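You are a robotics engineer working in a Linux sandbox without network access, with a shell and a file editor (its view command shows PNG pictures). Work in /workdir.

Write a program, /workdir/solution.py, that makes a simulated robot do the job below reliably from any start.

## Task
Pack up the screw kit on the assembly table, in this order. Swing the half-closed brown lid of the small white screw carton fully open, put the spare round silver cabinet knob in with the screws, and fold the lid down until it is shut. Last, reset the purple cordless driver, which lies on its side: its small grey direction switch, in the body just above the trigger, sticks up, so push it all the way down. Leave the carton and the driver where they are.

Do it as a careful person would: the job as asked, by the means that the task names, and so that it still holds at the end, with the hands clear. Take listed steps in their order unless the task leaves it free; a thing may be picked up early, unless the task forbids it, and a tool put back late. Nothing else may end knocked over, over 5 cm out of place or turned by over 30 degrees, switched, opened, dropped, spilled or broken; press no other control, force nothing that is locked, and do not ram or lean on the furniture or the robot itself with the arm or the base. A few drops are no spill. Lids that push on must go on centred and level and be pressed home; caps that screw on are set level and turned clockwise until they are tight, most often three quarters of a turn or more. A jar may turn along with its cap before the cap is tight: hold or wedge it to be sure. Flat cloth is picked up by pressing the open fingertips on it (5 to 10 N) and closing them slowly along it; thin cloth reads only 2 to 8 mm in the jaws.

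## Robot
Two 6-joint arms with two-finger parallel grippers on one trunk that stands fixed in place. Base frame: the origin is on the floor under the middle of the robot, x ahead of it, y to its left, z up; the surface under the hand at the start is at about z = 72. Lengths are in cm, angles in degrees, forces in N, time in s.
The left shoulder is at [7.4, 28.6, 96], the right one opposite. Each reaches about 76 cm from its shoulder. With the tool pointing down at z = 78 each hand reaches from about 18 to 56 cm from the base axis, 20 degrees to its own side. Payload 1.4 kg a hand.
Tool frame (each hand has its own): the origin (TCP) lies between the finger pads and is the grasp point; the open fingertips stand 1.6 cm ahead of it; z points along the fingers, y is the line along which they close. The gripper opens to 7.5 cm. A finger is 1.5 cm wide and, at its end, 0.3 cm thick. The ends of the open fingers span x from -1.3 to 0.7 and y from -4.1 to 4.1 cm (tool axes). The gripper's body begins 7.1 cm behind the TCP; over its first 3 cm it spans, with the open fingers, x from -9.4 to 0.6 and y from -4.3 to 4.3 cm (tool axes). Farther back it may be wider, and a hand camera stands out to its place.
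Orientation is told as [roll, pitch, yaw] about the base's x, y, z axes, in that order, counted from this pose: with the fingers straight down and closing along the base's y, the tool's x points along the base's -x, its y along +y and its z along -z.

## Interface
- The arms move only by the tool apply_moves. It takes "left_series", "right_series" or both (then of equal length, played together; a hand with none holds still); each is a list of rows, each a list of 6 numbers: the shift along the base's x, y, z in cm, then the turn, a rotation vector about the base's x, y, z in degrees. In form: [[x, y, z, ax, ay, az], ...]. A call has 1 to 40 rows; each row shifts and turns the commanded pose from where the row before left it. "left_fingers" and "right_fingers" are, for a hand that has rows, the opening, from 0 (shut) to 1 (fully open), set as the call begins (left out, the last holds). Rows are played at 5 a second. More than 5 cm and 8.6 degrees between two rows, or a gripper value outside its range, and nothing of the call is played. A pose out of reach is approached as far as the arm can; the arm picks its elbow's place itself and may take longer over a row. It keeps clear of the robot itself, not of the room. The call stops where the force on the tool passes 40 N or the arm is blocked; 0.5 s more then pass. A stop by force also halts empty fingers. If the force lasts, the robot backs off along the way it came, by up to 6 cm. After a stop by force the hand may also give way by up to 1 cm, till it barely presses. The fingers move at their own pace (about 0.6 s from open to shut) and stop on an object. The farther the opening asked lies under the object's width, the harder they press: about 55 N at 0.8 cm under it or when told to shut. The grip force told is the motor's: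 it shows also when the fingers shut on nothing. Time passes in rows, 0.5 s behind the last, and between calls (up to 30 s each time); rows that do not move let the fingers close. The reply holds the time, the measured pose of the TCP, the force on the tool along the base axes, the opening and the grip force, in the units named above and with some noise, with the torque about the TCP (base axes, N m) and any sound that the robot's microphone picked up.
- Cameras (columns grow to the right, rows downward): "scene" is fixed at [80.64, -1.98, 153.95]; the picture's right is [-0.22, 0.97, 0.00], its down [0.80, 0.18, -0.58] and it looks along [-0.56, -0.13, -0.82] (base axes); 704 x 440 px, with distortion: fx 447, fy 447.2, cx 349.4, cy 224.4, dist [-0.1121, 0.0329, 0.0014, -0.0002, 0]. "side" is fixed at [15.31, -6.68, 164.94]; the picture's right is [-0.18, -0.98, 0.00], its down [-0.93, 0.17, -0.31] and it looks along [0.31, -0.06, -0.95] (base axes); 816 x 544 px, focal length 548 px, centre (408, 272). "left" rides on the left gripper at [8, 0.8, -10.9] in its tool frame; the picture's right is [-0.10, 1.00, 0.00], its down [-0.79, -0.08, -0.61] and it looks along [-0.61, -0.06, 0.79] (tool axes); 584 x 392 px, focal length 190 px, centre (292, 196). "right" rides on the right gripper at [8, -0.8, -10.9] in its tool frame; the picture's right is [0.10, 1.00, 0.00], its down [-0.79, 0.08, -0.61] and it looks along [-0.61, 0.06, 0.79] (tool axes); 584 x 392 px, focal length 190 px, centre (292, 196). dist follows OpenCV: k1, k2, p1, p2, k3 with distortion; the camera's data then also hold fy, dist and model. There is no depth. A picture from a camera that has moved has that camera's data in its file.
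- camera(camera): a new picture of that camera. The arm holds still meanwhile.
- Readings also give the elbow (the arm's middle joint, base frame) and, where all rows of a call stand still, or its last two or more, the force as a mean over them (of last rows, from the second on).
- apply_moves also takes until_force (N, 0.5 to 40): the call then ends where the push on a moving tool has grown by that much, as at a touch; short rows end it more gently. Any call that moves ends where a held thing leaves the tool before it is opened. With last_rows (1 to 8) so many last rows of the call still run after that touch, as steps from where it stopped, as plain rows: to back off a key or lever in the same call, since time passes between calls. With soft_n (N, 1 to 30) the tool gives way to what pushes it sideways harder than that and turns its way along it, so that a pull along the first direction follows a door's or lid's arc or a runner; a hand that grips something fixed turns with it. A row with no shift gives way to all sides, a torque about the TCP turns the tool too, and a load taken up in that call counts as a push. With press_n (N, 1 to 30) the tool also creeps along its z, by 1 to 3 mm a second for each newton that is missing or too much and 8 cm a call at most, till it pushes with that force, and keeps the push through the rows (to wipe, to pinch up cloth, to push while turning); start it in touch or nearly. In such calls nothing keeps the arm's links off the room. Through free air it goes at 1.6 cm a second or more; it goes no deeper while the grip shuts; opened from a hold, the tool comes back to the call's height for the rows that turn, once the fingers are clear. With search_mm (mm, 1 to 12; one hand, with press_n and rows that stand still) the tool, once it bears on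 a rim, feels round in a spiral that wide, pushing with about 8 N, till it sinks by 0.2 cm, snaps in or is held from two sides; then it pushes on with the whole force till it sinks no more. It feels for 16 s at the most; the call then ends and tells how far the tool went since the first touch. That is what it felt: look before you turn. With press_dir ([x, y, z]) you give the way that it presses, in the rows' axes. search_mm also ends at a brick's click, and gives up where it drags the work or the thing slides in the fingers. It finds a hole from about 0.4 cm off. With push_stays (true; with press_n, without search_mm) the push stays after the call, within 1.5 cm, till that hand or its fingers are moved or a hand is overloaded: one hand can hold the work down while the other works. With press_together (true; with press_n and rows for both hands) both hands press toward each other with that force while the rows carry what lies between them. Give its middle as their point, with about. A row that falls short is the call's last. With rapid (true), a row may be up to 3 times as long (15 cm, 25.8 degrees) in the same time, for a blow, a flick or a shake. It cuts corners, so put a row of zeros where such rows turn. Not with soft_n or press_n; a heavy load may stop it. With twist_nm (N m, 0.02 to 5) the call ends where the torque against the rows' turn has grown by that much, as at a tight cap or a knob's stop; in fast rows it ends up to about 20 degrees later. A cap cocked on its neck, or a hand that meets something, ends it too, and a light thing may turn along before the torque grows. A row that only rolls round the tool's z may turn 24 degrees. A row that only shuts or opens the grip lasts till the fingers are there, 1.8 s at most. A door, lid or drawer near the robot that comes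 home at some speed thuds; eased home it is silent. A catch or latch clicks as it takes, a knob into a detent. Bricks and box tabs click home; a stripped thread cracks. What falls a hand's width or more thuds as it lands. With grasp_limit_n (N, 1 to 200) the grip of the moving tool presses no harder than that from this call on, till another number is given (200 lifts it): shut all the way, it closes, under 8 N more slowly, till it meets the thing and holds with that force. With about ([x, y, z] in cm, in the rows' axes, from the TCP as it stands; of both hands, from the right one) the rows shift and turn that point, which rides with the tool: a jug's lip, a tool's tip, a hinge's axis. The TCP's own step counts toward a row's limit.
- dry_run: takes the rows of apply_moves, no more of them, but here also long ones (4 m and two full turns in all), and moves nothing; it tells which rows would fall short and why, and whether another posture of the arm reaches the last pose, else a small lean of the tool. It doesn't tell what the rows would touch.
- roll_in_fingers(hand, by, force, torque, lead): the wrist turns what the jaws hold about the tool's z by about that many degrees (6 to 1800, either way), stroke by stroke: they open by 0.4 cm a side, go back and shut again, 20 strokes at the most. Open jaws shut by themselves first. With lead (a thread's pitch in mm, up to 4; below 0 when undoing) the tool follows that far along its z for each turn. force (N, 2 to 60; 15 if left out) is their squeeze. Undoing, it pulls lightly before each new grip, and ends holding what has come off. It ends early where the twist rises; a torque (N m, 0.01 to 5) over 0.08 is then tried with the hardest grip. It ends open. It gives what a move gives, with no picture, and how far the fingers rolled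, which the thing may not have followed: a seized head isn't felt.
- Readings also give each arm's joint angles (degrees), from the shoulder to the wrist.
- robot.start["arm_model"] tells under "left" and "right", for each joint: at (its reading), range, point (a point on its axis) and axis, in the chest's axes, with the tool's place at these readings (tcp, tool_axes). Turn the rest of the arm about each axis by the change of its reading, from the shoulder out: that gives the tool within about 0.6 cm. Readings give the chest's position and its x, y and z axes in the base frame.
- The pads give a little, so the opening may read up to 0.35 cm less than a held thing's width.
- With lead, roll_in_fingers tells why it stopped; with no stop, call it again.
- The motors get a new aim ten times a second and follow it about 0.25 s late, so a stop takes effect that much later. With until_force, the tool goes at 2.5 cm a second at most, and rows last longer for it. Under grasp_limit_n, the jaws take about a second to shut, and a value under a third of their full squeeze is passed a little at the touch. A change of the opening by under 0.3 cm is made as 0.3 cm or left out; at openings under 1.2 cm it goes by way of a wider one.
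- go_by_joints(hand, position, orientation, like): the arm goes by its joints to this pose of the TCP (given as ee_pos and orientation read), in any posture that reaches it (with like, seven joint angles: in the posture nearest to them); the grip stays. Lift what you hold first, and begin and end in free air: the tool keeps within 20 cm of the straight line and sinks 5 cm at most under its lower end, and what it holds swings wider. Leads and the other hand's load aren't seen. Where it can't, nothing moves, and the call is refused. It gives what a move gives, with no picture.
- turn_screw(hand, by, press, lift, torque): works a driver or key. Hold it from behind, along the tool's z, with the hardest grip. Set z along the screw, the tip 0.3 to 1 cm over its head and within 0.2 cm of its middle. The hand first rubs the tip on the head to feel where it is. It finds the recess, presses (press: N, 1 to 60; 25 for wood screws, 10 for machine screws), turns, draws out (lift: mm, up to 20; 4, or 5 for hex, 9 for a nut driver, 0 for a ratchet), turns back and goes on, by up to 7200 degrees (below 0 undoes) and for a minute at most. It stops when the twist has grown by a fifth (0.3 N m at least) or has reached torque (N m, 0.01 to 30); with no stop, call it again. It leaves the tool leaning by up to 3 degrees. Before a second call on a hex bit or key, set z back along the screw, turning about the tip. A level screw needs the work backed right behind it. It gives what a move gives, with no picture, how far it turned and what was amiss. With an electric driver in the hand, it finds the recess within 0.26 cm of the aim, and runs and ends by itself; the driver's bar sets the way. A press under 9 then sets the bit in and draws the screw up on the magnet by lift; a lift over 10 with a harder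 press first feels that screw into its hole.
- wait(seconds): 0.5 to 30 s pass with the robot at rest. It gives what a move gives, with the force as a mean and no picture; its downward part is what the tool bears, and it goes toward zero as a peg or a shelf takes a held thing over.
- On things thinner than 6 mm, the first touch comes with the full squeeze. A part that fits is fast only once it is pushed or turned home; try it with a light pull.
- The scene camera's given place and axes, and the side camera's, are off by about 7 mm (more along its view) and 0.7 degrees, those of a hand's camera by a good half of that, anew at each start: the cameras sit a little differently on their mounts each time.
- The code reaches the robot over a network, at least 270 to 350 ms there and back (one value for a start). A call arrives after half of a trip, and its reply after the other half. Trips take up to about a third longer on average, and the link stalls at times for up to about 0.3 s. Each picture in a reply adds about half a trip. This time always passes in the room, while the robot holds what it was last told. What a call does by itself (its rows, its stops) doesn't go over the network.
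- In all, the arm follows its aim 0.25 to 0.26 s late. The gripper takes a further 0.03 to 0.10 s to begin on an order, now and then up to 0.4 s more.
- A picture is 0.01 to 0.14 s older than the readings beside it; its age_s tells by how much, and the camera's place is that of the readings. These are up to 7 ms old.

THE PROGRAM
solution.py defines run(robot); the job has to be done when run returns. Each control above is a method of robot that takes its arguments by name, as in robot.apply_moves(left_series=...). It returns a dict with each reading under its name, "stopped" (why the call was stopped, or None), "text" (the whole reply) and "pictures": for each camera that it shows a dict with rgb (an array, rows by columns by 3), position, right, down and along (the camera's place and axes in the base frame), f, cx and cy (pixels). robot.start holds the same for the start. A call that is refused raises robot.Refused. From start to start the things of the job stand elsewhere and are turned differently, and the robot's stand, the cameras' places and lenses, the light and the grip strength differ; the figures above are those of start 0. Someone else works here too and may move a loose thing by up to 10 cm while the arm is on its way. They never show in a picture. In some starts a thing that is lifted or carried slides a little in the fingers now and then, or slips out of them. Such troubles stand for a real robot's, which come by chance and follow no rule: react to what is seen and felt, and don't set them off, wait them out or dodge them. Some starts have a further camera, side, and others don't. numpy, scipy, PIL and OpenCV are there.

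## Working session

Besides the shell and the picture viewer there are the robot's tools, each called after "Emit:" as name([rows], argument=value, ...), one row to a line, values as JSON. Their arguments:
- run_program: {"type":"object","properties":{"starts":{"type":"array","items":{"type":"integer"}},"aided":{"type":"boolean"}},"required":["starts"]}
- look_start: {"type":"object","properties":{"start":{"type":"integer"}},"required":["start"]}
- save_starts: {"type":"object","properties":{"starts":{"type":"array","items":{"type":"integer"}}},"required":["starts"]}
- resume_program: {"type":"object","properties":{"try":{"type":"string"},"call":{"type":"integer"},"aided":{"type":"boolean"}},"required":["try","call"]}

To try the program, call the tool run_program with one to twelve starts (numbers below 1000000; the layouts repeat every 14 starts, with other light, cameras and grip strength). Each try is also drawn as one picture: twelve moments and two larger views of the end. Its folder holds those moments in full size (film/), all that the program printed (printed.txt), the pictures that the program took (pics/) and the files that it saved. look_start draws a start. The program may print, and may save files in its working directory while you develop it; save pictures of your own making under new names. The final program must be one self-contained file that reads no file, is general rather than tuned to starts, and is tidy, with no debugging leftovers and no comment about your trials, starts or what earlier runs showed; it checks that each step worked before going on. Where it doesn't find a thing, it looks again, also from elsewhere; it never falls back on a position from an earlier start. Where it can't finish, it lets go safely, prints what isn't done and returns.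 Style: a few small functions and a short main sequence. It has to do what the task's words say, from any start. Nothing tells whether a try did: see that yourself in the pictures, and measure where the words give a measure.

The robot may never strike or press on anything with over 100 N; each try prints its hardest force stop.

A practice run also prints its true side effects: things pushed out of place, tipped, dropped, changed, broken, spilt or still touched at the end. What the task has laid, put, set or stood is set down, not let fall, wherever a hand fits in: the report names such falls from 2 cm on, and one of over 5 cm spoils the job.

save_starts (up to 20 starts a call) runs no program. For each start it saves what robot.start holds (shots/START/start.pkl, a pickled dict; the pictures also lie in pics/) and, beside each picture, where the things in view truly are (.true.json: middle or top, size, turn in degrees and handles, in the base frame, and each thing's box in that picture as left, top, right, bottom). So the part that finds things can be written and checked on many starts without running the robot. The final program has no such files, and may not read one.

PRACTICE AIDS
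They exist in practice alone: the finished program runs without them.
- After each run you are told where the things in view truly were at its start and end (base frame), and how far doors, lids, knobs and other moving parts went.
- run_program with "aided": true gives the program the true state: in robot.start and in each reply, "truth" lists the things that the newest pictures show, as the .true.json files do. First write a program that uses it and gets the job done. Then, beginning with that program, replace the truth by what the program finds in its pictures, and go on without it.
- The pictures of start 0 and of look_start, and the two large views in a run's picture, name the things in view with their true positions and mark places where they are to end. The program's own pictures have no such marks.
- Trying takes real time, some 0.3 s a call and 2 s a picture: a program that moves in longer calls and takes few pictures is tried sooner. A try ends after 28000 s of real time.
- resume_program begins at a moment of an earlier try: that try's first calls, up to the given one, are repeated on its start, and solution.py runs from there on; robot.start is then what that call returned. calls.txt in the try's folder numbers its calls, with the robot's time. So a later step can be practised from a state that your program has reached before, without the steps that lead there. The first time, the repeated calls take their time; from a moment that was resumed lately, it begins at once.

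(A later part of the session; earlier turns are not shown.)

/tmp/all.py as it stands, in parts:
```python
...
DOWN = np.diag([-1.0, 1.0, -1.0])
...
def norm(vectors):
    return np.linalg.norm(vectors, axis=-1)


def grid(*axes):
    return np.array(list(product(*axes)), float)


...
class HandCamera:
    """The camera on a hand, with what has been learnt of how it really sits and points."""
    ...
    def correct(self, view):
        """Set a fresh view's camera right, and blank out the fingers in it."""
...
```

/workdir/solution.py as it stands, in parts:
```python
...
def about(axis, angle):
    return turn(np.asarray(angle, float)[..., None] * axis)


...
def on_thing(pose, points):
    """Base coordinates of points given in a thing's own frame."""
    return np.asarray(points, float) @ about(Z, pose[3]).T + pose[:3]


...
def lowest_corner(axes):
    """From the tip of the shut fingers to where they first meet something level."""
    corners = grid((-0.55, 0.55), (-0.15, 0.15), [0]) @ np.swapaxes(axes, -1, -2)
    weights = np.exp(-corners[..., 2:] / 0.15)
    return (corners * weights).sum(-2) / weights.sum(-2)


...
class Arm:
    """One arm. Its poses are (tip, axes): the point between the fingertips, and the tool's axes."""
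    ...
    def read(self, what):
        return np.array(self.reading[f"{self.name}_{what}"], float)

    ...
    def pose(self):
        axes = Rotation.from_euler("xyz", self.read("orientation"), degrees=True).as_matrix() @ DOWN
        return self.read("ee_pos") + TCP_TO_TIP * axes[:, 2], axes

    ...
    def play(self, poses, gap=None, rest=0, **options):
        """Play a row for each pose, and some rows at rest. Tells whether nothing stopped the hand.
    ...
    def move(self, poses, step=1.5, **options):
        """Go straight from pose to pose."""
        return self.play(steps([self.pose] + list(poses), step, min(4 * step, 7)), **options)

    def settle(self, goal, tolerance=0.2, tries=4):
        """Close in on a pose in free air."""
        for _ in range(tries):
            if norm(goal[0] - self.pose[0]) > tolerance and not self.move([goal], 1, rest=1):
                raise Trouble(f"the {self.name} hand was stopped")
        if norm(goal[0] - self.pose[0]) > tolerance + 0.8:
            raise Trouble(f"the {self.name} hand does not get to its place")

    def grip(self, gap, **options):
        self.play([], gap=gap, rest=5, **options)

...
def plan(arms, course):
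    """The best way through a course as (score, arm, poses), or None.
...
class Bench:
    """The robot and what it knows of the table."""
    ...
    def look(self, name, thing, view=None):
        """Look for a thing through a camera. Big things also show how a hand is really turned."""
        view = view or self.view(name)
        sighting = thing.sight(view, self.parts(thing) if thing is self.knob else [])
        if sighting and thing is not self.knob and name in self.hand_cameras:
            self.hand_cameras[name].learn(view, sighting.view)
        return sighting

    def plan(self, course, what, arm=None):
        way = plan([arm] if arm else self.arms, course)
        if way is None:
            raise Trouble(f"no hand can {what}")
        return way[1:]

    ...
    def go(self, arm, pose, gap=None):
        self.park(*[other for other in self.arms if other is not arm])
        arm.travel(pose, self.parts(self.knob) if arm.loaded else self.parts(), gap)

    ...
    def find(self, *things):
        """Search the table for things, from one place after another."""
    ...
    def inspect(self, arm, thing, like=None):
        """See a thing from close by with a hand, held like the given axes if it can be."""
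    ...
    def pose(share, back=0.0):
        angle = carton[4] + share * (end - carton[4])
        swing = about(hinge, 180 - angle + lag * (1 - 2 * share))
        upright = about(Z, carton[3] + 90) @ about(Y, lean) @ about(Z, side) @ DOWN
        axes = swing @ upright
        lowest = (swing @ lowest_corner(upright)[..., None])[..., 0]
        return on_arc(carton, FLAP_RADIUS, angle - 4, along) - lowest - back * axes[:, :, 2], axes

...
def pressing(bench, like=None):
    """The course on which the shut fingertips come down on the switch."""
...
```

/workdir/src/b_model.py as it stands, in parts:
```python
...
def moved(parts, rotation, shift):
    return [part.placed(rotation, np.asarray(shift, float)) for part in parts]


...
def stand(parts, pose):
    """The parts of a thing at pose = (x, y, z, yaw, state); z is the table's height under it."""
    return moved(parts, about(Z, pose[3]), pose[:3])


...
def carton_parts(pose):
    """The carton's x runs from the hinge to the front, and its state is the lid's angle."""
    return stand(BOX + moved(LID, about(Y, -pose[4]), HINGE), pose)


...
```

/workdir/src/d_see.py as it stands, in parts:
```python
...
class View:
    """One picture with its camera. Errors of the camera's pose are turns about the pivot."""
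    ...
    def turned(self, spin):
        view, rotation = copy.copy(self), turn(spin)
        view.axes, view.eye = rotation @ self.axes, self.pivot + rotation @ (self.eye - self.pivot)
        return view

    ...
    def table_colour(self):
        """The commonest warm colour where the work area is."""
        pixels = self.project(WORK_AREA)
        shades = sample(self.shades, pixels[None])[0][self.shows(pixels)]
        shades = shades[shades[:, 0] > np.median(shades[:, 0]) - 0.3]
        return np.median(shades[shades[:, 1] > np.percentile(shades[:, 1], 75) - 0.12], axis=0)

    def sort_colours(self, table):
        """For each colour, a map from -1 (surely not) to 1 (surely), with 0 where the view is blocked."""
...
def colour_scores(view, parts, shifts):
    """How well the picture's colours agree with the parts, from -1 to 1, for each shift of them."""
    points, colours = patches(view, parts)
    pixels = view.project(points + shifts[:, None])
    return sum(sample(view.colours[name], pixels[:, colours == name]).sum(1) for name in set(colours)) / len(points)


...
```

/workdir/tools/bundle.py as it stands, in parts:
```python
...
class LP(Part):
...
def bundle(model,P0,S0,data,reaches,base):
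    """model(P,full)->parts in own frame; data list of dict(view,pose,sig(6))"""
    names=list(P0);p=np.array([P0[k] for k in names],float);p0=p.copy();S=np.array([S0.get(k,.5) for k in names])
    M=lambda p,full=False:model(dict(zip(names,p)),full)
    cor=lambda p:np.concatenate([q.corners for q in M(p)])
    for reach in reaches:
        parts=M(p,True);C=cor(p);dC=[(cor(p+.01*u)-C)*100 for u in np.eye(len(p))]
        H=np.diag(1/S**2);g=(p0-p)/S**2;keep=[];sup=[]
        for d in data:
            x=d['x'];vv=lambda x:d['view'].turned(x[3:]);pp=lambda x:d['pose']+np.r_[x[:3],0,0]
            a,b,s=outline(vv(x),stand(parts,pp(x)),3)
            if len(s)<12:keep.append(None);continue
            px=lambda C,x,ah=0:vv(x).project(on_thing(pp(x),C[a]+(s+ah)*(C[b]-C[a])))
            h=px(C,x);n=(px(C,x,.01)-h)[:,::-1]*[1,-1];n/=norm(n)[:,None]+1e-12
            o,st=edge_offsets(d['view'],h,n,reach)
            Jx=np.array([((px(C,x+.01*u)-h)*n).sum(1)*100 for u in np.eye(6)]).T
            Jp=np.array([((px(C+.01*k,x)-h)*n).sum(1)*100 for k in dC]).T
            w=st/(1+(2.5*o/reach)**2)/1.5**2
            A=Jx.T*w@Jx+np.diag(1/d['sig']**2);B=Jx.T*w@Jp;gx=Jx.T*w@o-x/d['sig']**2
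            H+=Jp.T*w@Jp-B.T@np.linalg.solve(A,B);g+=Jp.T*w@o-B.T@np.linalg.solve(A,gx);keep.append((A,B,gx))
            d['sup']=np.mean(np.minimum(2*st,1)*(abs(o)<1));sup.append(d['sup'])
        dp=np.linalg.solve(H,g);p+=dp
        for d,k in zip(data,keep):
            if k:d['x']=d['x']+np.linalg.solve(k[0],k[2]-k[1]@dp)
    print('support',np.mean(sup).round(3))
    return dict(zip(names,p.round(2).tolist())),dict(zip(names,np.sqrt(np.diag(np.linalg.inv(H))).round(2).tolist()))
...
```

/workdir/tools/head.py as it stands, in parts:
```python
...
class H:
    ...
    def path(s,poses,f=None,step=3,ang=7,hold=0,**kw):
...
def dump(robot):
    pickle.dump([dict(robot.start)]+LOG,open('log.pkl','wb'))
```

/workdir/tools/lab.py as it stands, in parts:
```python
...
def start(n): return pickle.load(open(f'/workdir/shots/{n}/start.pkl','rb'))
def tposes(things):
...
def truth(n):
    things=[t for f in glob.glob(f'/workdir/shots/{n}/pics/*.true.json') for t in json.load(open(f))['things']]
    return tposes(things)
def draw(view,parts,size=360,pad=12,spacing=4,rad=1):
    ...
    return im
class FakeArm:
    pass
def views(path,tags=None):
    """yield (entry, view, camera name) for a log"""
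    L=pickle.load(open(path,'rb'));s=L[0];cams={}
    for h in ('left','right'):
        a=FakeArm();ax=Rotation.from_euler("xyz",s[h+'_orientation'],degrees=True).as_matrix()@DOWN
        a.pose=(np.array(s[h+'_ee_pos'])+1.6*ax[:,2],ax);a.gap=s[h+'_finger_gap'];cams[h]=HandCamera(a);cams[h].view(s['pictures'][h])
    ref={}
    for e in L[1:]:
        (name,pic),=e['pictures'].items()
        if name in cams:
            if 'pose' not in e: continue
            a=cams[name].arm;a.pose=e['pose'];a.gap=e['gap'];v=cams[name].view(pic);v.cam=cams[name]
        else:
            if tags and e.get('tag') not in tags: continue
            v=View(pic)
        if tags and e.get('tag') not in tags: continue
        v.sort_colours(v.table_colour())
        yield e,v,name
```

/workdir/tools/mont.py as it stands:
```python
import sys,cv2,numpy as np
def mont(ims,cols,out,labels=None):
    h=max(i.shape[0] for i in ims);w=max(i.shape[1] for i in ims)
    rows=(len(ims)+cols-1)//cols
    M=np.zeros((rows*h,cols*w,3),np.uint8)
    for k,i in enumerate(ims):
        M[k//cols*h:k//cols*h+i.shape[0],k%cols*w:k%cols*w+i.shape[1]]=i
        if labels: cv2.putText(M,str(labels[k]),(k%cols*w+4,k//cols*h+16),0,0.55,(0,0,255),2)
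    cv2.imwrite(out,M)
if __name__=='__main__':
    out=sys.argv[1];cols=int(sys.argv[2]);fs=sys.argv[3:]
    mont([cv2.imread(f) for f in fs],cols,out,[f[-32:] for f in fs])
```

```bash
cd /workdir; ls src; wc -l src/*.py; cat > src/t_dbg.py <<'E'


import pickle, time, traceback
np.set_printoptions(precision=2, suppress=True, linewidth=160)
LOG = []
TRUTH = {}


def _truth(reply):
    T = {t['name']: t for t in reply.get('truth', [])}
    TRUTH.clear()
    if 'open screw carton' in T:
        c = T['open screw carton']
        TRUTH['carton'] = np.array([*c['centre'][:2], 72, c['yaw'] + 180, T.get('carton lid', {}).get('now', np.nan)])
    if 'cabinet knob' in T:
        c = T['cabinet knob']
        TRUTH['knob'] = np.array([*c['centre'][:2], c['foot_top_z'][0], 0, c['tilt']])
    if 'cordless driver direction switch' in T:
        c = T['cordless driver direction switch']
        TRUTH['driver'] = np.array([*c['centre'][:2], 72, -18, c['now']])


class _Robot:
    def __init__(self, robot):
        self._r = robot

    def __getattr__(self, name):
        return getattr(self._r, name)

    def camera(self, camera):
        r = self._r.camera(camera=camera)
        e = dict(r)
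        e['tag'] = _STEP[-1]
        b = _BENCH[0]
        for arm in b.arms:
            if arm.name == camera:
                e['pose'], e['gap'], e['loaded'] = arm.pose, arm.gap, arm.loaded
                e['twist'], e['wobble'] = b.hand_cameras[camera].twist, b.hand_cameras[camera].wobble
        e['known'] = {t.name: None if t.pose is None else t.pose.copy() for t in b.things}
        LOG.append(e)
        _truth(r)
        return r


_STEP, _BENCH = ['find'], []
_init, _look, _play, _route = Bench.__init__, Bench.look, Arm.play, Arm.route


def _new_init(self, robot):
    _BENCH.append(self)
    _init(self, robot)


def _new_look(self, name, thing, view=None):
    s = _look(self, name, thing, view)
    txt = f"  #{len(LOG)} {name[:5]} {thing.name} "
    if s:
        d = s.pose - TRUTH.get(thing.name, np.full(5, np.nan))
        d[3] = (d[3] + 180) % 360 - 180
        txt += f"{s.pose.round(1)} c{s.colour:.2f} e{s.edges:.2f}" + (f" err {d.round(1)}" if thing.name in TRUTH else "")
    else:
        txt += f"NOT SEEN {np.array(getattr(thing, 'last', []))}"
    print(txt)
    return s


def _new_play(self, poses, gap=None, rest=0, **options):
    ok = _play(self, poses, gap, rest, **options)
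    r = self.reading
    if not ok or 'short' in r['text']:
        print('  STOP', self.name, r['stopped'], '|', [l for l in r['text'].split('\n') if 'short' in l][:1])
    if _VERBOSE:
        print('    play', self.name[0], len(poses), 'err', (self.pose[0] - poses[-1][0]) if poses else '', 'gap', self.gap, 'F', self.read('ft_force').round(0))
    return ok


def _new_route(self, *a):
    r = _route(self, *a)
    if self.route_score < -1:
        print('  ROUTE', self.route_score)
    return r


def _wrap(f):
    def g(*a, **k):
        _STEP.append(f.__name__)
        print(f.__name__, 't', _BENCH[0].arms[0].reading['t'], _BENCH[0].arms[1].reading['t'])
        try:
            return f(*a, **k)
        finally:
            _STEP.pop()
    return g


_VERBOSE = True
Bench.__init__, Bench.look, Arm.play, Arm.route = _new_init, _new_look, _new_play, _new_route
for _n in ('sweep_lid', 'raise_lid', 'pick_knob', 'pack_knob', 'reset_switch', 'shift_knob', 'press_switch'):
    if _n in globals():
        globals()[_n] = _wrap(globals()[_n])
_run = run


def run(robot):
    try:
        _run(_Robot(robot))
    except Trouble as e:
        print('TROUBLE', e)
    finally:
        pickle.dump([dict(robot.start)] + LOG, open('log.pkl', 'wb'))
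E
cat > build.sh <<'E'
#!/bin/sh
cd /workdir
if [ "$1" = final ]; then cat src/[a-s]_*.py > solution.py; else cat src/[a-t]_*.py > solution.py; fi
python3 -c "import solution" && wc -l solution.py
E
chmod +x build.sh; ./build.sh; df -h /workdir | tail -1
```

```text
a_geom.py
b_model.py
c_arm.py
d_see.py
e_eyes.py
f_things.py
g_bench.py
h_steps.py
t_dbg.py
   49 src/a_geom.py
  122 src/b_model.py
  199 src/c_arm.py
  167 src/d_see.py
   45 src/e_eyes.py
   94 src/f_things.py
  133 src/g_bench.py
  247 src/h_steps.py
   15 src/t_dbg.py
 1071 total
1165 solution.py
/dev/vda        252G  1.9G   80G   3% /
```

Emit:
run_program(starts=[0], aided=true)

```text
start 0: the program ran to its end; ended at 136 s after 62 calls; force stops 0; side effects: none; picture: runs/008_start0/film.png
truly, at the start (base frame, cm): carton lid middle [37.1, -11.3, 83.1], turned to 39.8 degrees (shut 0.0, open 170.0); cabinet knob middle [54.2, -2.0, 73.3], turned 173.0 degrees; open screw carton middle [37.0, -10.5, 75.7], turned -84.0 degrees; cordless driver direction switch middle [62.2, -16.0, 75.5], slid to 0.8 (shut 0.0, open 0.8); carcass screw middle [32.7, -11.9, 72.8], turned -77.0 degrees; carcass screw middle [37.3, -11.8, 72.8], turned -86.0 degrees; carcass screw middle [34.8, -9.8, 72.8], turned -78.0 degrees; carcass screw middle [39.0, -9.4, 72.8], turned -82.0 degrees; carcass screw middle [41.1, -8.7, 72.8], turned -78.0 degrees; battery pack middle [59.0, -29.8, 75.7], turned -18.0 degrees; cordless driver middle [63.4, -19.2, 75.2], turned -18.0 degrees; cordless driver trigger middle [64.4, -18.4, 75.1], slid to -0.0 (shut 0.0, open 0.8); battery release button middle [64.5, -31.8, 75.7], turned to -0.0 degrees (shut 0.0, open 10.0)
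truly, at the end (base frame, cm): carton lid middle [37.1, -10.5, 79.6], turned to -0.0 degrees (shut 0.0, open 170.0); cabinet knob middle [36.5, -8.0, 73.7], turned 118.0 degrees; open screw carton middle [37.1, -10.9, 75.7], turned -86.0 degrees; cordless driver direction switch middle [62.2, -16.0, 75.5], slid to 0.8 (shut 0.0, open 0.8); carcass screw middle [32.8, -12.0, 72.8], turned -79.0 degrees; battery pack middle [59.0, -29.8, 75.7], turned -18.0 degrees; carcass screw middle [37.4, -12.1, 72.8], turned -88.0 degrees
truly, parts that move: carton lid turns from 0 (shut) to 170 (open) degrees: 39.8 at the start, -0 to 170 on the way, -0 at the end; cordless driver direction switch slides from 0 (shut) to 8 (open) mm: 8 at the start, 8 to 8 on the way, 8 at the end; cordless driver trigger slides from 0 (shut) to 8 (open) mm: -0 at the start, -0 to -0 on the way, -0 at the end; battery release button turns from 0 (shut) to 10 (open) degrees: -0 at the start, -0 to -0 on the way, -0 at the end; cordless driver chuck turns from 0 (shut) to 360 (open) degrees: -0 at the start, -0 to -0 on the way, -0 at the end
]
    play r 2 err [-0.05 -0.05  0.45] gap 1.62 F [1. 1. 5.]
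    play r 0 err  gap 3.62 F [1. 1. 1.]
    play r 7 err [-0.27 -0.27 -0.74] gap 3.62 F [-3. -0. -3.]
    play r 4 err [0.29 0.24 0.13] gap 7.51 F [ 1.  1. -2.]
  #6 right carton [ 37.1 -11.4  71.6  95.7 168.2] c0.69 e0.86 err [ 0.1 -0.7 -0.4 -0.3 -1.8]
raise_lid t 4.0 66.2
    play r 14 err [-0.07 -0.08  0.27] gap 7.51 F [2. 2. 1.]
  #7 right carton [ 37.5 -11.4  71.7  95.7 168.2] c0.79 e0.83 err [ 0.5 -0.7 -0.3 -0.3 -1.8]
    play r 5 err [0.16 0.28 0.52] gap 3.51 F [1. 2. 3.]
    play r 3 err [-0.06 -0.11 -0.1 ] gap 3.51 F [-6. -1.  1.]
    play r 2 err [ 0.08 -0.12  0.12] gap 3.51 F [1. 1. 2.]
    play r 0 err  gap 0.03 F [-0.  1.  1.]
    play r 14 err [ 0.04 -0.32  0.57] gap 0.0 F [-2. -4.  2.]
    play r 0 err  gap 3.02 F [-2. -3.  1.]
    play r 5 err [ 0.1  -0.05 -0.45] gap 3.02 F [-2. -3. -0.]
    play r 6 err [-0.12 -0.01 -0.67] gap 7.45 F [3. 5. 1.]
  #8 right carton [ 37.6 -11.4  72.   94.1 130.9] c0.75 e0.79 err [ 0.5 -0.5  0.   0.1  0. ]
sweep_lid t 4.0 90.1
    play r 7 err [0.01 0.18 0.38] gap 7.45 F [-2.  0. -1.]
  #9 right carton [ 37.2 -10.3  71.6  94.3 134.6] c0.76 e0.79 err [ 0.1  0.6 -0.4  0.3  3.7]
    play r 5 err [0.07 0.22 0.42] gap 4.76 F [-0.  0.  2.]
    play r 3 err [ 0.1  -0.24 -0.08] gap 1.45 F [ 2. -1.  0.]
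    play r 24 err [-0.09  0.24  0.42] gap 0.0 F [-1. -1.  2.]
    play r 3 err [0.09 0.08 0.07] gap 0.0 F [2. 1. 1.]
    play r 4 err [0.03 0.11 1.07] gap 0.0 F [-0. -0.  8.]
    play r 5 err [-0.62 -0.17 -2.32] gap 0.0 F [-1.  1. -3.]
    play r 4 err [ 0.17 -0.13 -0.05] gap 7.48 F [ 4.  1. -1.]
  #10 right carton [ 37.  -11.1  71.7  94.4   2.1] c0.86 e0.83 err [-0.1 -0.2 -0.3  0.4  2.1]
reset_switch t 4.0 112.8
    play r 17 err [0.06 0.26 1.04] gap 7.48 F [6. 1. 2.]
  #11 right driver [ 62.5 -16.2  71.5 341.9   0.8] c0.85 e0.88 err [ 0.3 -0.2 -0.5 -0.1 -0. ]
    play r 4 err [ 0.06 -0.06  0.21] gap 5.63 F [-11.  -2.  -1.]
  #12 right driver [ 62.4 -16.2  71.1 342.4   0.8] c0.91 e0.80 err [ 0.2 -0.2 -0.9  0.4  0. ]
    play r 4 err [ 0.16 -0.11 -0.04] gap 1.68 F [1. 1. 1.]
    play r 1 err [ 0.1  -0.08  0.13] gap 0.0 F [4. 0. 2.]
    play r 1 err [0.05 0.02 0.09] gap 0.0 F [-4. -2.  1.]
    play r 6 err [0.22 0.15 2.12] gap 0.0 F [-2. -0.  8.]
    play r 5 err [-0.42 -0.02 -3.76] gap 0.0 F [ 7.  1. -2.]
  #13 right driver [ 62.4 -16.1  71.2 342.6   0.8] c0.85 e0.80 err [ 0.2 -0.1 -0.8  0.6  0. ]
    play r 20 err [ 0.08 -0.18  0.7 ] gap 7.45 F [ 4. -1.  2.]
```

```bash
cd /workdir; head -42 runs/008_start0/printed.txt; tail -22 runs/008_start0/calls.txt | cut -c1-150; grep -A12 '^> 1.5' runs/006_start0/printed.txt | sed 's/lid.*sw/sw/'; python3 - <<'E'
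import sys;sys.path.insert(0,'/workdir/tools')
from lab import *
L=pickle.load(open('runs/008_start0/log.pkl','rb'))
ims=[]
for i in (12,13):
    e=L[i];im=e['pictures']['right']['rgb'][60:260,192:392,::-1];ims.append(cv2.resize(im,(400,400),interpolation=cv2.INTER_CUBIC));print(e['pose'][0],e['pose'][1].T)
mont(ims,2,'view/a.png')
E
```

```text
    play l 16 err [ 0.11  0.06 -0.  ] gap 7.51 F [3. 0. 3.]
    play r 8 err [ 0.05 -0.12 -0.03] gap 7.51 F [1. 0. 1.]
  #1 scene carton [35.9 -9.8 71.5 96.1 41. ] c0.63 e0.97 err [-1.1  0.7 -0.5  0.1  1.2]
  #1 scene driver [ 61.5 -16.1  71.3 341.7   0.8] c0.89 e0.87 err [-0.7 -0.1 -0.7 -0.3 -0. ]
  #1 scene knob [54.1 -1.5 72.   4.2 -0. ] c0.70 e0.83 err [-0.1  0.5 -0.   4.2 -0. ]
sweep_lid t 4.0 6.5
    play r 22 err [-0.17 -0.08  0.05] gap 7.51 F [-1. -2. -0.]
  #2 right carton [ 37.2 -11.3  72.1  95.8  34.7] c0.75 e0.81 err [ 0.2 -0.8  0.1 -0.2 -5.1]
    play r 8 err [0.35 0.3  0.33] gap 0.0 F [4. 4. 0.]
    play r 3 err [-0.28  0.11 -0.04] gap 0.0 F [1. 1. 0.]
    play r 26 err [-0.13 -0.07 -0.54] gap 0.0 F [ 2.  3. -0.]
    play r 2 err [0.16 0.01 0.25] gap 0.0 F [1. 2. 0.]
    play r 5 err [ 0.17 -0.03  0.58] gap 0.0 F [-0. -0.  3.]
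    play r 5 err [-0.3  -0.45 -0.98] gap 0.0 F [-5. -2. -2.]
    play r 5 err [ 0.02  0.34 -0.18] gap 7.51 F [-0.  1. -2.]
  #3 right carton [ 37.1 -10.9  71.9  95.4 171.5] c0.62 e0.76 err [ 0.1 -0.2 -0.1 -0.6  1.5]
pack_knob t 4.0 32.8
pick_knob t 4.0 32.8
    play r 12 err [0.07 0.06 0.84] gap 5.51 F [ -9. -10.   2.]
  #4 right knob [54.8 -2.3 71.7  3.9 -0. ] c0.76 e0.79 err [ 0.6 -0.3 -0.3  3.9 -0. ]
    play r 4 err [-0.19  0.06  0.05] gap 5.51 F [-4. -4.  1.]
    play r 3 err [0.27 0.14 0.11] gap 5.51 F [3. 3. 0.]
    play r 1 err [ 0.01 -0.08 -0.21] gap 5.51 F [ 3.  3. -2.]
    play r 0 err  gap 1.65 F [-3. -3.  1.]
    play r 7 err [-0.3  -0.38 -1.22] gap 1.65 F [ 5.  5. -3.]
    play r 9 err [0.11 0.11 0.63] gap 1.65 F [ 4.  4. -1.]
  #5 right carton [ 37.4 -11.   71.7  95.8 173. ] c0.64 e0.74 err [ 0.4 -0.3 -0.3 -0.2  3. ]
    play r 4 err [-0.01  0.03  0.28] gap 1.62 F [ 2.  2. -0.]
    play r 6 err [0.22 0.11 0.22] gap 1.62 F [0. 1. 2.]
    play r 5 err [-0.09  0.02  0.08] gap 1.62 F [0. 0. 2.]
    play r 2 err [-0.05 -0.05  0.45] gap 1.62 F [1. 1. 5.]
    play r 0 err  gap 3.62 F [1. 1. 1.]
    play r 7 err [-0.27 -0.27 -0.74] gap 3.62 F [-3. -0. -3.]
    play r 4 err [0.29 0.24 0.13] gap 7.51 F [ 1.  1. -2.]
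  #6 right carton [ 37.1 -11.4  71.6  95.7 168.2] c0.69 e0.86 err [ 0.1 -0.7 -0.4 -0.3 -1.8]
raise_lid t 4.0 66.2
    play r 14 err [-0.07 -0.08  0.27] gap 7.51 F [2. 2. 1.]
  #7 right carton [ 37.5 -11.4  71.7  95.7 168.2] c0.79 e0.83 err [ 0.5 -0.7 -0.3 -0.3 -1.8]
    play r 5 err [0.16 0.28 0.52] gap 3.51 F [1. 2. 3.]
    play r 3 err [-0.06 -0.11 -0.1 ] gap 3.51 F [-6. -1.  1.]
    play r 2 err [ 0.08 -0.12  0.12] gap 3.51 F [1. 1. 2.]
    play r 0 err  gap 0.03 F [-0.  1.  1.]
41 90.4 s camera
42 94.2 s apply_moves
43 94.5 s camera
44 97.5 s apply_moves
45 99.7 s apply_moves
46 105.4 s apply_moves
47 106.8 s apply_moves
48 108.8 s apply_moves
49 110.8 s apply_moves
50 112.8 s apply_moves
51 113.1 s camera
52 118.3 s apply_moves
53 118.6 s camera
54 120.9 s apply_moves
55 121.2 s camera
56 123.6 s apply_moves
57 124.9 s apply_moves
58 126.1 s apply_moves
59 128.5 s apply_moves
60 130.3 s apply_moves
61 130.7 s camera
62 136.1 s apply_moves
> 145 sw 0.8 err [ 0.06  0.1  -0.  ] F [1.6 0.7 0.5] gap 0.0 
> 165 sw 0.8 err [0.25 0.02 0.5 ] F [-0.1  1.3  2. ] gap 0.0 
> 170 sw 0.8 err [ 0.24 -0.01  0.51] F [-0.5  0.5  1.7] gap 0.0 
> 174 sw 0.8 err [0.31 0.03 0.58] F [-0.3  0.8  3.6] gap 0.0 
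> free sw 0.8 err [-0.18 -0.28 -0.44] F [-0.2 -1.3 -3.3] gap 0.0 
> wait sw 0.8 
> grip sw 0.8 err [ 0.33 -0.14  0.58] F [-2.  -0.5  0.7] gap 1.68 
> lift sw 0.8 err [-0.14 -0.42 -1.36] F [ 4.4  3.7 -2.3] gap 1.68 
> in sw 0.8 err [0.35 0.19 0.61] F [-2.8 -2.2  2.2] gap 1.68 
> placed sw 0.8 err [-0.21 -0.24 -0.48] F [ 0.3 -0.3 -1.6] gap 3.97 
[ 0.19057233 -0.15192208 -0.96984631]
> pinched sw 0.8 err [ 0.06 -0.1   0.26] F [-2.6 -1.8  0.3] gap 0.06 
> raised sw 0.8 err [ 0.15 -0.35  0.52] F [-5.  -7.3  1. ] gap 0.06 
> released sw 0.8 err [ 0.32 -0.88 -0.38] F [ 4.3  3.7 -0.2] gap 2.35 
--
> 1.5 sw 0.8 err [ 0.35 -0.67  0.28] F [0.9 0.  1.2] gap 0.0 
> 0.5 sw 0.8 err [ 0.47 -0.69  0.3 ] F [-1.4  0.9  1.8] gap 0.0 
> 0 sw 0.8 err [ 0.51 -0.7   0.22] F [0.4 0.1 1.3] gap 0.0 
> -0.5 sw 0.8 err [ 0.46 -0.73  0.32] F [-0.3 -0.9  1.6] gap 0.0 
> -1 sw 0.73 err [ 0.53 -0.7   0.39] F [0.2 0.2 2.5] gap 0.0 
> -1.5 sw 0.55 err [ 0.65 -0.66  0.69] F [-0.8  0.3  3.4] gap 0.0 
> -2 sw 0.16 err [ 0.7  -0.67  0.77] F [-1.3 -0.7  2.8] gap 0.0 
> end sw 0.03 err [-0.11 -0.74 -1.6 ] F [ 0.3  0.9 -2.1] gap 0.0 
[ 61.88 -16.22  81.31] [[ 0.1   0.99  0.07]
 [ 0.96 -0.11  0.24]
 [ 0.25  0.04 -0.97]]
[ 61.29 -16.16  77.01] [[ 0.1   0.99  0.09]
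 [ 0.97 -0.12  0.22]
 [ 0.23  0.06 -0.97]]
```

View /workdir/view/a.png

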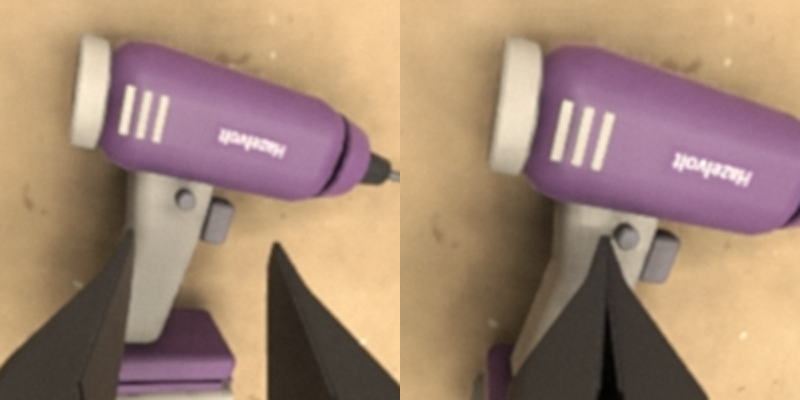

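```bash
cd /workdir; cat > /tmp/body.py <<'E'


def _run(robot):
    global _VERBOSE
    _VERBOSE=False
    b=Bench(robot);b.find(*b.things);d=b.driver
    arm,poses=b.plan(pressing(b),'x');b.inspect(arm,d,poses[0][1])
    arm,poses=b.plan(pressing(b),'x',arm);b.go(arm,poses[0],0);arm.grip(0);b.look(arm.name,d)
    axes=poses[0][1];D=d.pose.copy();print('axes in driver frame',axes.T@about(Z,D[3]),lowest_corner(axes))
    for x,y in ((-1.4,-2),(-1.4,-.8),(-1.4,-.4),(-1.4,0),(-1.4,.4),(-1.4,.8),(-1.4,1.4),(-1.4,3.4),(0,-.4)):
        p=on_thing(D,[x,y,4.72])-lowest_corner(axes)
        arm.settle((p+3.2*Z,axes),.3);arm.settle((p+2.2*Z,axes),.15)
        t=arm.reading['t']
        arm.play([],rest=8,press_n=4,press_dir=[0,0,-1])
        loc=(arm.pose[0]+lowest_corner(axes)-D[:3])@about(Z,D[3])
        robot.camera(camera='side')
        print((x,y),'->',loc,arm.read('ft_force'),round(arm.reading['t']-t,1),TRUTH.get('driver'))
        if x==0:print(arm.reading['text'][:500])
        arm.move([(arm.pose[0]+3*Z,axes)]);print('      up',(arm.pose[0]+lowest_corner(axes)-D[:3])@about(Z,D[3]))
    b.go(arm,poses[0]);b.look(arm.name,d)
E
cat src/[a-t]_*.py /tmp/body.py > solution.py
```

```text
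(no output)
```

Emit:
run_program(starts=[0], aided=true)

```text
start 0: the program ran to its end; ended at 128 s after 89 calls; force stops 0; side effects: none; picture: runs/009_start0/film.png
truly, at the start (base frame, cm): carton lid middle [37.1, -11.3, 83.1], turned to 39.8 degrees (shut 0.0, open 170.0); cabinet knob middle [54.2, -2.0, 73.3], turned 173.0 degrees; open screw carton middle [37.0, -10.5, 75.7], turned -84.0 degrees; cordless driver direction switch middle [62.2, -16.0, 75.5], slid to 0.8 (shut 0.0, open 0.8); carcass screw middle [32.7, -11.9, 72.8], turned -77.0 degrees; carcass screw middle [37.3, -11.8, 72.8], turned -86.0 degrees; carcass screw middle [34.8, -9.8, 72.8], turned -78.0 degrees; carcass screw middle [39.0, -9.4, 72.8], turned -82.0 degrees; carcass screw middle [41.1, -8.7, 72.8], turned -78.0 degrees; battery pack middle [59.0, -29.8, 75.7], turned -18.0 degrees; cordless driver middle [63.4, -19.2, 75.2], turned -18.0 degrees; cordless driver trigger middle [64.4, -18.4, 75.1], slid to -0.0 (shut 0.0, open 0.8); battery release button middle [64.5, -31.8, 75.7], turned to -0.0 degrees (shut 0.0, open 10.0)
truly, at the end (base frame, cm): carton lid middle [37.1, -11.3, 83.1], turned to 39.8 degrees (shut 0.0, open 170.0); cabinet knob middle [54.2, -2.0, 73.3], turned 173.0 degrees; open screw carton middle [37.0, -10.5, 75.7], turned -84.0 degrees; cordless driver direction switch middle [62.2, -16.0, 75.1], slid to 0.41 (shut 0.0, open 0.8); cordless driver middle [63.5, -19.2, 75.2], turned -18.0 degrees; cordless driver trigger middle [64.4, -18.4, 75.1], slid to -0.0 (shut 0.0, open 0.8); cordless driver chuck middle [74.5, -16.5, 74.9], turned to -0.0 degrees (shut 0.0, open 360.0); battery pack middle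 [59.0, -29.8, 75.7], turned -18.0 degrees; battery release button middle [64.5, -31.8, 75.7], turned to -0.0 degrees (shut 0.0, open 10.0); carcass screw middle [41.1, -8.7, 72.8], turned -78.0 degrees; carcass screw middle [39.0, -9.4, 72.8], turned -82.0 degrees; carcass screw middle [37.3, -11.8, 72.8], turned -86.0 degrees; carcass screw middle [34.8, -9.8, 72.8], turned -78.0 degrees; carcass screw middle [32.7, -11.9, 72.8], turned -77.0 degrees; driver bit middle [72.5, 12.5, 72.3], turned 138.0 degrees; tape measure middle [75.9, 21.1, 73.7], turned 130.0 degrees
truly, parts that move: carton lid turns from 0 (shut) to 170 (open) degrees: 39.8 at the start, 39.8 to 39.8 on the way, 39.8 at the end; cordless driver direction switch slides from 0 (shut) to 8 (open) mm: 8 at the start, 4.1 to 8 on the way, 4.1 at the end; cordless driver trigger slides from 0 (shut) to 8 (open) mm: -0 at the start, -0 to -0 on the way, -0 at the end; battery release button turns from 0 (shut) to 10 (open) degrees: -0 at the start, -0 to -0 on the way, -0 at the end; cordless driver chuck turns from 0 (shut) to 360 (open) degrees: -0 at the start, -0 to -0 on the way, -0 at the end
  #1 scene carton [35.9 -9.8 71.5 96.1 41. ] c0.63 e0.97 err [-1.1  0.7 -0.5  0.1  1.2]
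  #1 scene driver [ 61.5 -16.1  71.3 341.7   0.8] c0.89 e0.87 err [-0.7 -0.1 -0.7 -0.3 -0. ]
  #1 scene knob [54.1 -1.5 72.   4.2 -0. ] c0.70 e0.83 err [-0.1  0.5 -0.   4.2 -0. ]
  #2 right driver [ 62.5 -16.   71.5 341.6   0.8] c0.86 e0.87 err [ 0.3  0.  -0.5 -0.4 -0. ]
  #3 right driver [ 62.4 -16.2  71.1 341.7   0.8] c0.88 e0.81 err [ 0.2 -0.2 -0.9 -0.3 -0. ]
axes in driver frame [[-0.22  0.97  0.09]
 [ 0.95  0.2   0.24]
 [ 0.22  0.14 -0.97]] [-0.05 -0.17 -0.02]
(-1.4, -2) -> [-1.09 -1.8   5.25] [-0.3 -0.3  2.4] 2.5 [ 62.2 -16.   72.  -18.    0.8]
      up [-1.82 -2.22  5.69]
(-1.4, -0.8) -> [-1.32 -0.72  5.2 ] [-0.5  0.3  3.8] 2.4 [ 62.2 -16.   72.  -18.    0.8]
      up [-2.06 -1.16  5.51]
(-1.4, -0.4) -> [-1.19 -0.26  5.17] [-2.1  0.3  2.6] 2.5 [ 62.2 -16.   72.  -18.    0.8]
      up [-2.08 -0.59  5.56]
(-1.4, 0) -> [-1.45 -0.04  5.16] [-3.2 -0.2  4.7] 2.5 [ 62.2 -16.   72.  -18.    0.8]
      up [-2.05 -0.38  5.33]
(-1.4, 0.4) -> [-1.28  0.44  6.06] [-1.6  0.7  4.9] 2.5 [ 62.2 -16.   72.  -18.    0.8]
      up [-2.02  0.06  6.32]
(-1.4, 0.8) -> [-1.19  1.01  6.15] [1.1 0.3 4.8] 2.5 [ 62.2 -16.   72.  -18.    0.8]
      up [-1.51  0.76  7.08]
(-1.4, 1.4) -> [-1.13  1.62  6.19] [ 0.2 -0.9  4.2] 2.5 [ 62.2 -16.   72.  -18.    0.8]
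      up [-1.74  1.3   7.03]
(-1.4, 3.4) -> [-1.19  3.54  6.1 ] [-2.8 -0.7  4.1] 2.4 [ 62.2 -16.   72.  -18.    0.8]
      up [-1.79  3.22  6.91]
(0, -0.4) -> [ 0.37 -0.24  5.51] [-2.  -0.2  2.8] 2.4 [ 62.2  -16.    72.   -18.     0.42]
t: 124.4
left_ee_pos: [26.06, 44.05, 99.71]
left_orientation: [0.1, -14.7, 35.1]
left_ft_force: [0.6, -0.3, 0.8]
left_mean force: [0.5, 0.17, 0.09]
left_wrist_torque: [0.01, 0.06, 0.04]
left_finger_gap: 7.51
left_grasp_force: 0.1
left_joint angles: [-35.0, -9.8, 0.0, 108.8, 66.2, 90.1, 0.1]
left_elbow: [3.98, 28.61, 122.01]
right_ee_pos: [62.34, -16.52, 78.22]
right_orientation: [14.8, 5.3, -95.4]
right_ft_force: [-2.0, -0.2, 2.8]
right_mean force: [-3.86, -0.39, 2.92]
right_wrist_torque: [-0.03
      up [-0.31 -0.67  6.24]
  #13 right driver [ 62.4 -15.9  71.3 341.9   0.8] c0.89 e0.82 err [ 0.2  0.1 -0.7 -0.1  0.4]
```

```bash
cd /workdir; python3 - <<'E'
s=open('tools/lab.py').read()
a=s.index("        a.pose=(np.array(s[h+'_ee_pos'])")
s=s[:s.index("class FakeArm")]+'''class FakeArm:
    loaded=False
def views(path,tags=None,idx=None):
    """yield (entry, view, camera name) for a log"""
    L=pickle.load(open(path,'rb'));s=L[0];cams={};ref={}
    for h,pic in s['pictures'].items():
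        v=View(pic)
        if h in('left','right'):
            a=FakeArm();ax=Rotation.from_euler("xyz",s[h+'_orientation'],degrees=True).as_matrix()@DOWN
            a.pose=(np.array(s[h+'_ee_pos'])+1.6*ax[:,2],ax);a.gap=s[h+'_finger_gap'];cams[h]=HandCamera(a);v=cams[h].correct(v)
        ref[h]=v.table_colour()
    for i,e in enumerate(L[1:],1):
        (name,pic),=e['pictures'].items();e['i']=i
        skip=(tags and e.get('tag') not in tags) or (idx and i not in idx)
        if name in cams:
            if 'pose' not in e: continue
            c=cams[name];a=c.arm;a.pose=e['pose'];a.gap=e['gap'];a.loaded=e.get('loaded',False)
            c.twist=e.get('twist',np.eye(3));c.wobble=e.get('wobble',3.)
            if skip and a.gap<7:continue
            v=c.correct(View(pic));v.cam=c
        elif not skip: v=View(pic)
        if skip: continue
        v.sort_colours(ref[name])
        yield e,v,name
'''
open('tools/lab.py','w').write(s)
s=open('tools/bundle.py').read()
s=s.replace("        parts=M(p,True);C=cor(p);dC=[(cor(p+.01*u)-C)*100 for u in np.eye(len(p))]\n","        cache={}\n")
s=s.replace("    M=lambda p,full=False:model(dict(zip(names,p)),full)\n    cor=lambda p:np.concatenate([q.corners for q in M(p)])","    M=lambda p,st,full=False:model(dict(zip(names,p),state=st),full)\n    cor=lambda p,st:np.concatenate([q.corners for q in M(p,st)])")
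s=s.replace("            x=d['x'];vv=","            st_=d['pose'][4]\n            if st_ not in cache:C=cor(p,st_);cache[st_]=M(p,st_,True),C,[(cor(p+.01*u,st_)-C)*100 for u in np.eye(len(p))]\n            parts,C,dC=cache[st_]\n            x=d['x'];vv=")
open('tools/bundle.py','w').write(s)
E
cat > /tmp/ctn.py <<'E'
import sys;sys.path.insert(0,'/workdir/tools')
from bundle import *
P0=dict(xa=-5,xb=5,hw=6,H=7.5,t=.15,zf=.2,hx=-5,hz=7.6,l0=0,l1=10.1,lw=6,n0=-.05,n1=.05,f0=10.1,f1=10.2,fw=5.7,fh=-2,ft=0,fs=0)
S0=dict(xa=.03,xb=.03,hw=.02,hx=.04,hz=.04,t=.1,n0=.1,n1=.1,ft=.1)
def model(P,full):
    globals().update(P);L=lambda *a:LP(*a,full)
    box=[L('wall','white',grid((xb-t,xb),(-hw,hw),(0,H))),L('wall','white',grid((xa,xa+t),(-hw,hw),(0,H))),L('wall','white',grid((xa,xb),(hw-t,hw),(0,H))),L('wall','white',grid((xa,xb),(-hw,t-hw),(0,H))),L('floor','dark',grid((xa+t,xb-t),(t-hw,hw-t),(0,zf)))]
    lid=[L('lid','brown',grid((l0,l1),(-lw,lw),(n0,n1))),L('flap','white',np.r_[grid((f0,f1),(-fw,fw),[ft]),grid((f0+fs,f1+fs),(-fw,fw),[fh])])]
    return box+moved(lid,about(Y,-state),[hx,0,hz])
data=[]
def add(v,D,sig):
    if D is None or np.isnan(D[4]):return
    sh=grid(np.arange(-4,4,.3),np.arange(-4,4,.3),[0]);sc=colour_scores(v,carton_parts(D),sh)
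    if sc.max()>.45:data.append(dict(view=v,pose=D,x=np.r_[sh[sc.argmax()],0,0,0],sig=np.array(sig,float)))
for f in ('007_start3','007_start8','008_start0','006_start0'):
    for e,v,nm in views(f'runs/{f}/log.pkl'):
        D=tposes(e['truth']).get('carton')
        if nm in('left','right') and D is not None and norm(D[:3]-v.eye)<38:add(v,D,[1,1,.6,3,3,3])
nh_=len(data)
for n in range(14):
    for cam in ('scene','side'):
        v=View(start(n)['pictures'][cam]);v.sort_colours(v.table_colour());add(v,truth(n)['carton'],[1,1,1,.7,.7,.7])
print(nh_,len(data))
bundle(model,P0,{k:.001 for k in P0},data,(8,7,6,5,4,3,2),None)
P,sd=bundle(model,P0,S0,data,(4,3,3,3,2,2,2,2),None)
print(P);print({k:v for k,v in sd.items() if v>.05})
print([(d['pose'][4].round(),round(d['sup'],2)) for d in data[:nh_]].__repr__().replace('np.float64',''))
sel=sorted(data[:nh_],key=lambda d:d['pose'][4]);sel=[sel[i] for i in np.linspace(0,nh_-1,6).astype(int)]
mont([draw(d['view'].turned(d['x'][3:]),stand(model(dict(P,state=d['pose'][4]),True),d['pose']+np.r_[d['x'][:3],0,0]),440,spacing=6,rad=.7) for d in sel],3,'view/a.png')
E
python3 /tmp/ctn.py
```

```text
26 53
support 0.814
support 0.848
{'xa': -5.01, 'xb': 4.99, 'hw': 5.96, 'H': 7.53, 't': 0.18, 'zf': 0.05, 'hx': -4.98, 'hz': 7.66, 'l0': -0.01, 'l1': 10.04, 'lw': 6.01, 'n0': -0.02, 'n1': 0.0, 'f0': 10.01, 'f1': 10.13, 'fw': 5.51, 'fh': -1.96, 'ft': -0.03, 'fs': -0.03}
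{}
[((40.0), (0.89)), ((40.0), (0.82)), ((40.0), (0.71)), ((40.0), (0.74)), ((40.0), (0.79)), ((40.0), (0.98)), ((40.0), (0.94)), ((40.0), (0.84)), ((40.0), (0.64)), ((170.0), (0.8)), ((170.0), (0.82)), ((170.0), (0.85)), ((131.0), (0.81)), ((131.0), (0.83)), ((-0.0), (0.78)), ((40.0), (0.71)), ((170.0), (0.82)), ((170.0), (0.85)), ((170.0), (0.75)), ((170.0), (0.81)), ((170.0), (0.79)), ((170.0), (0.72)), ((170.0), (0.59)), ((128.0), (0.79)), ((128.0), (0.84)), ((-0.0), (0.67))]
```

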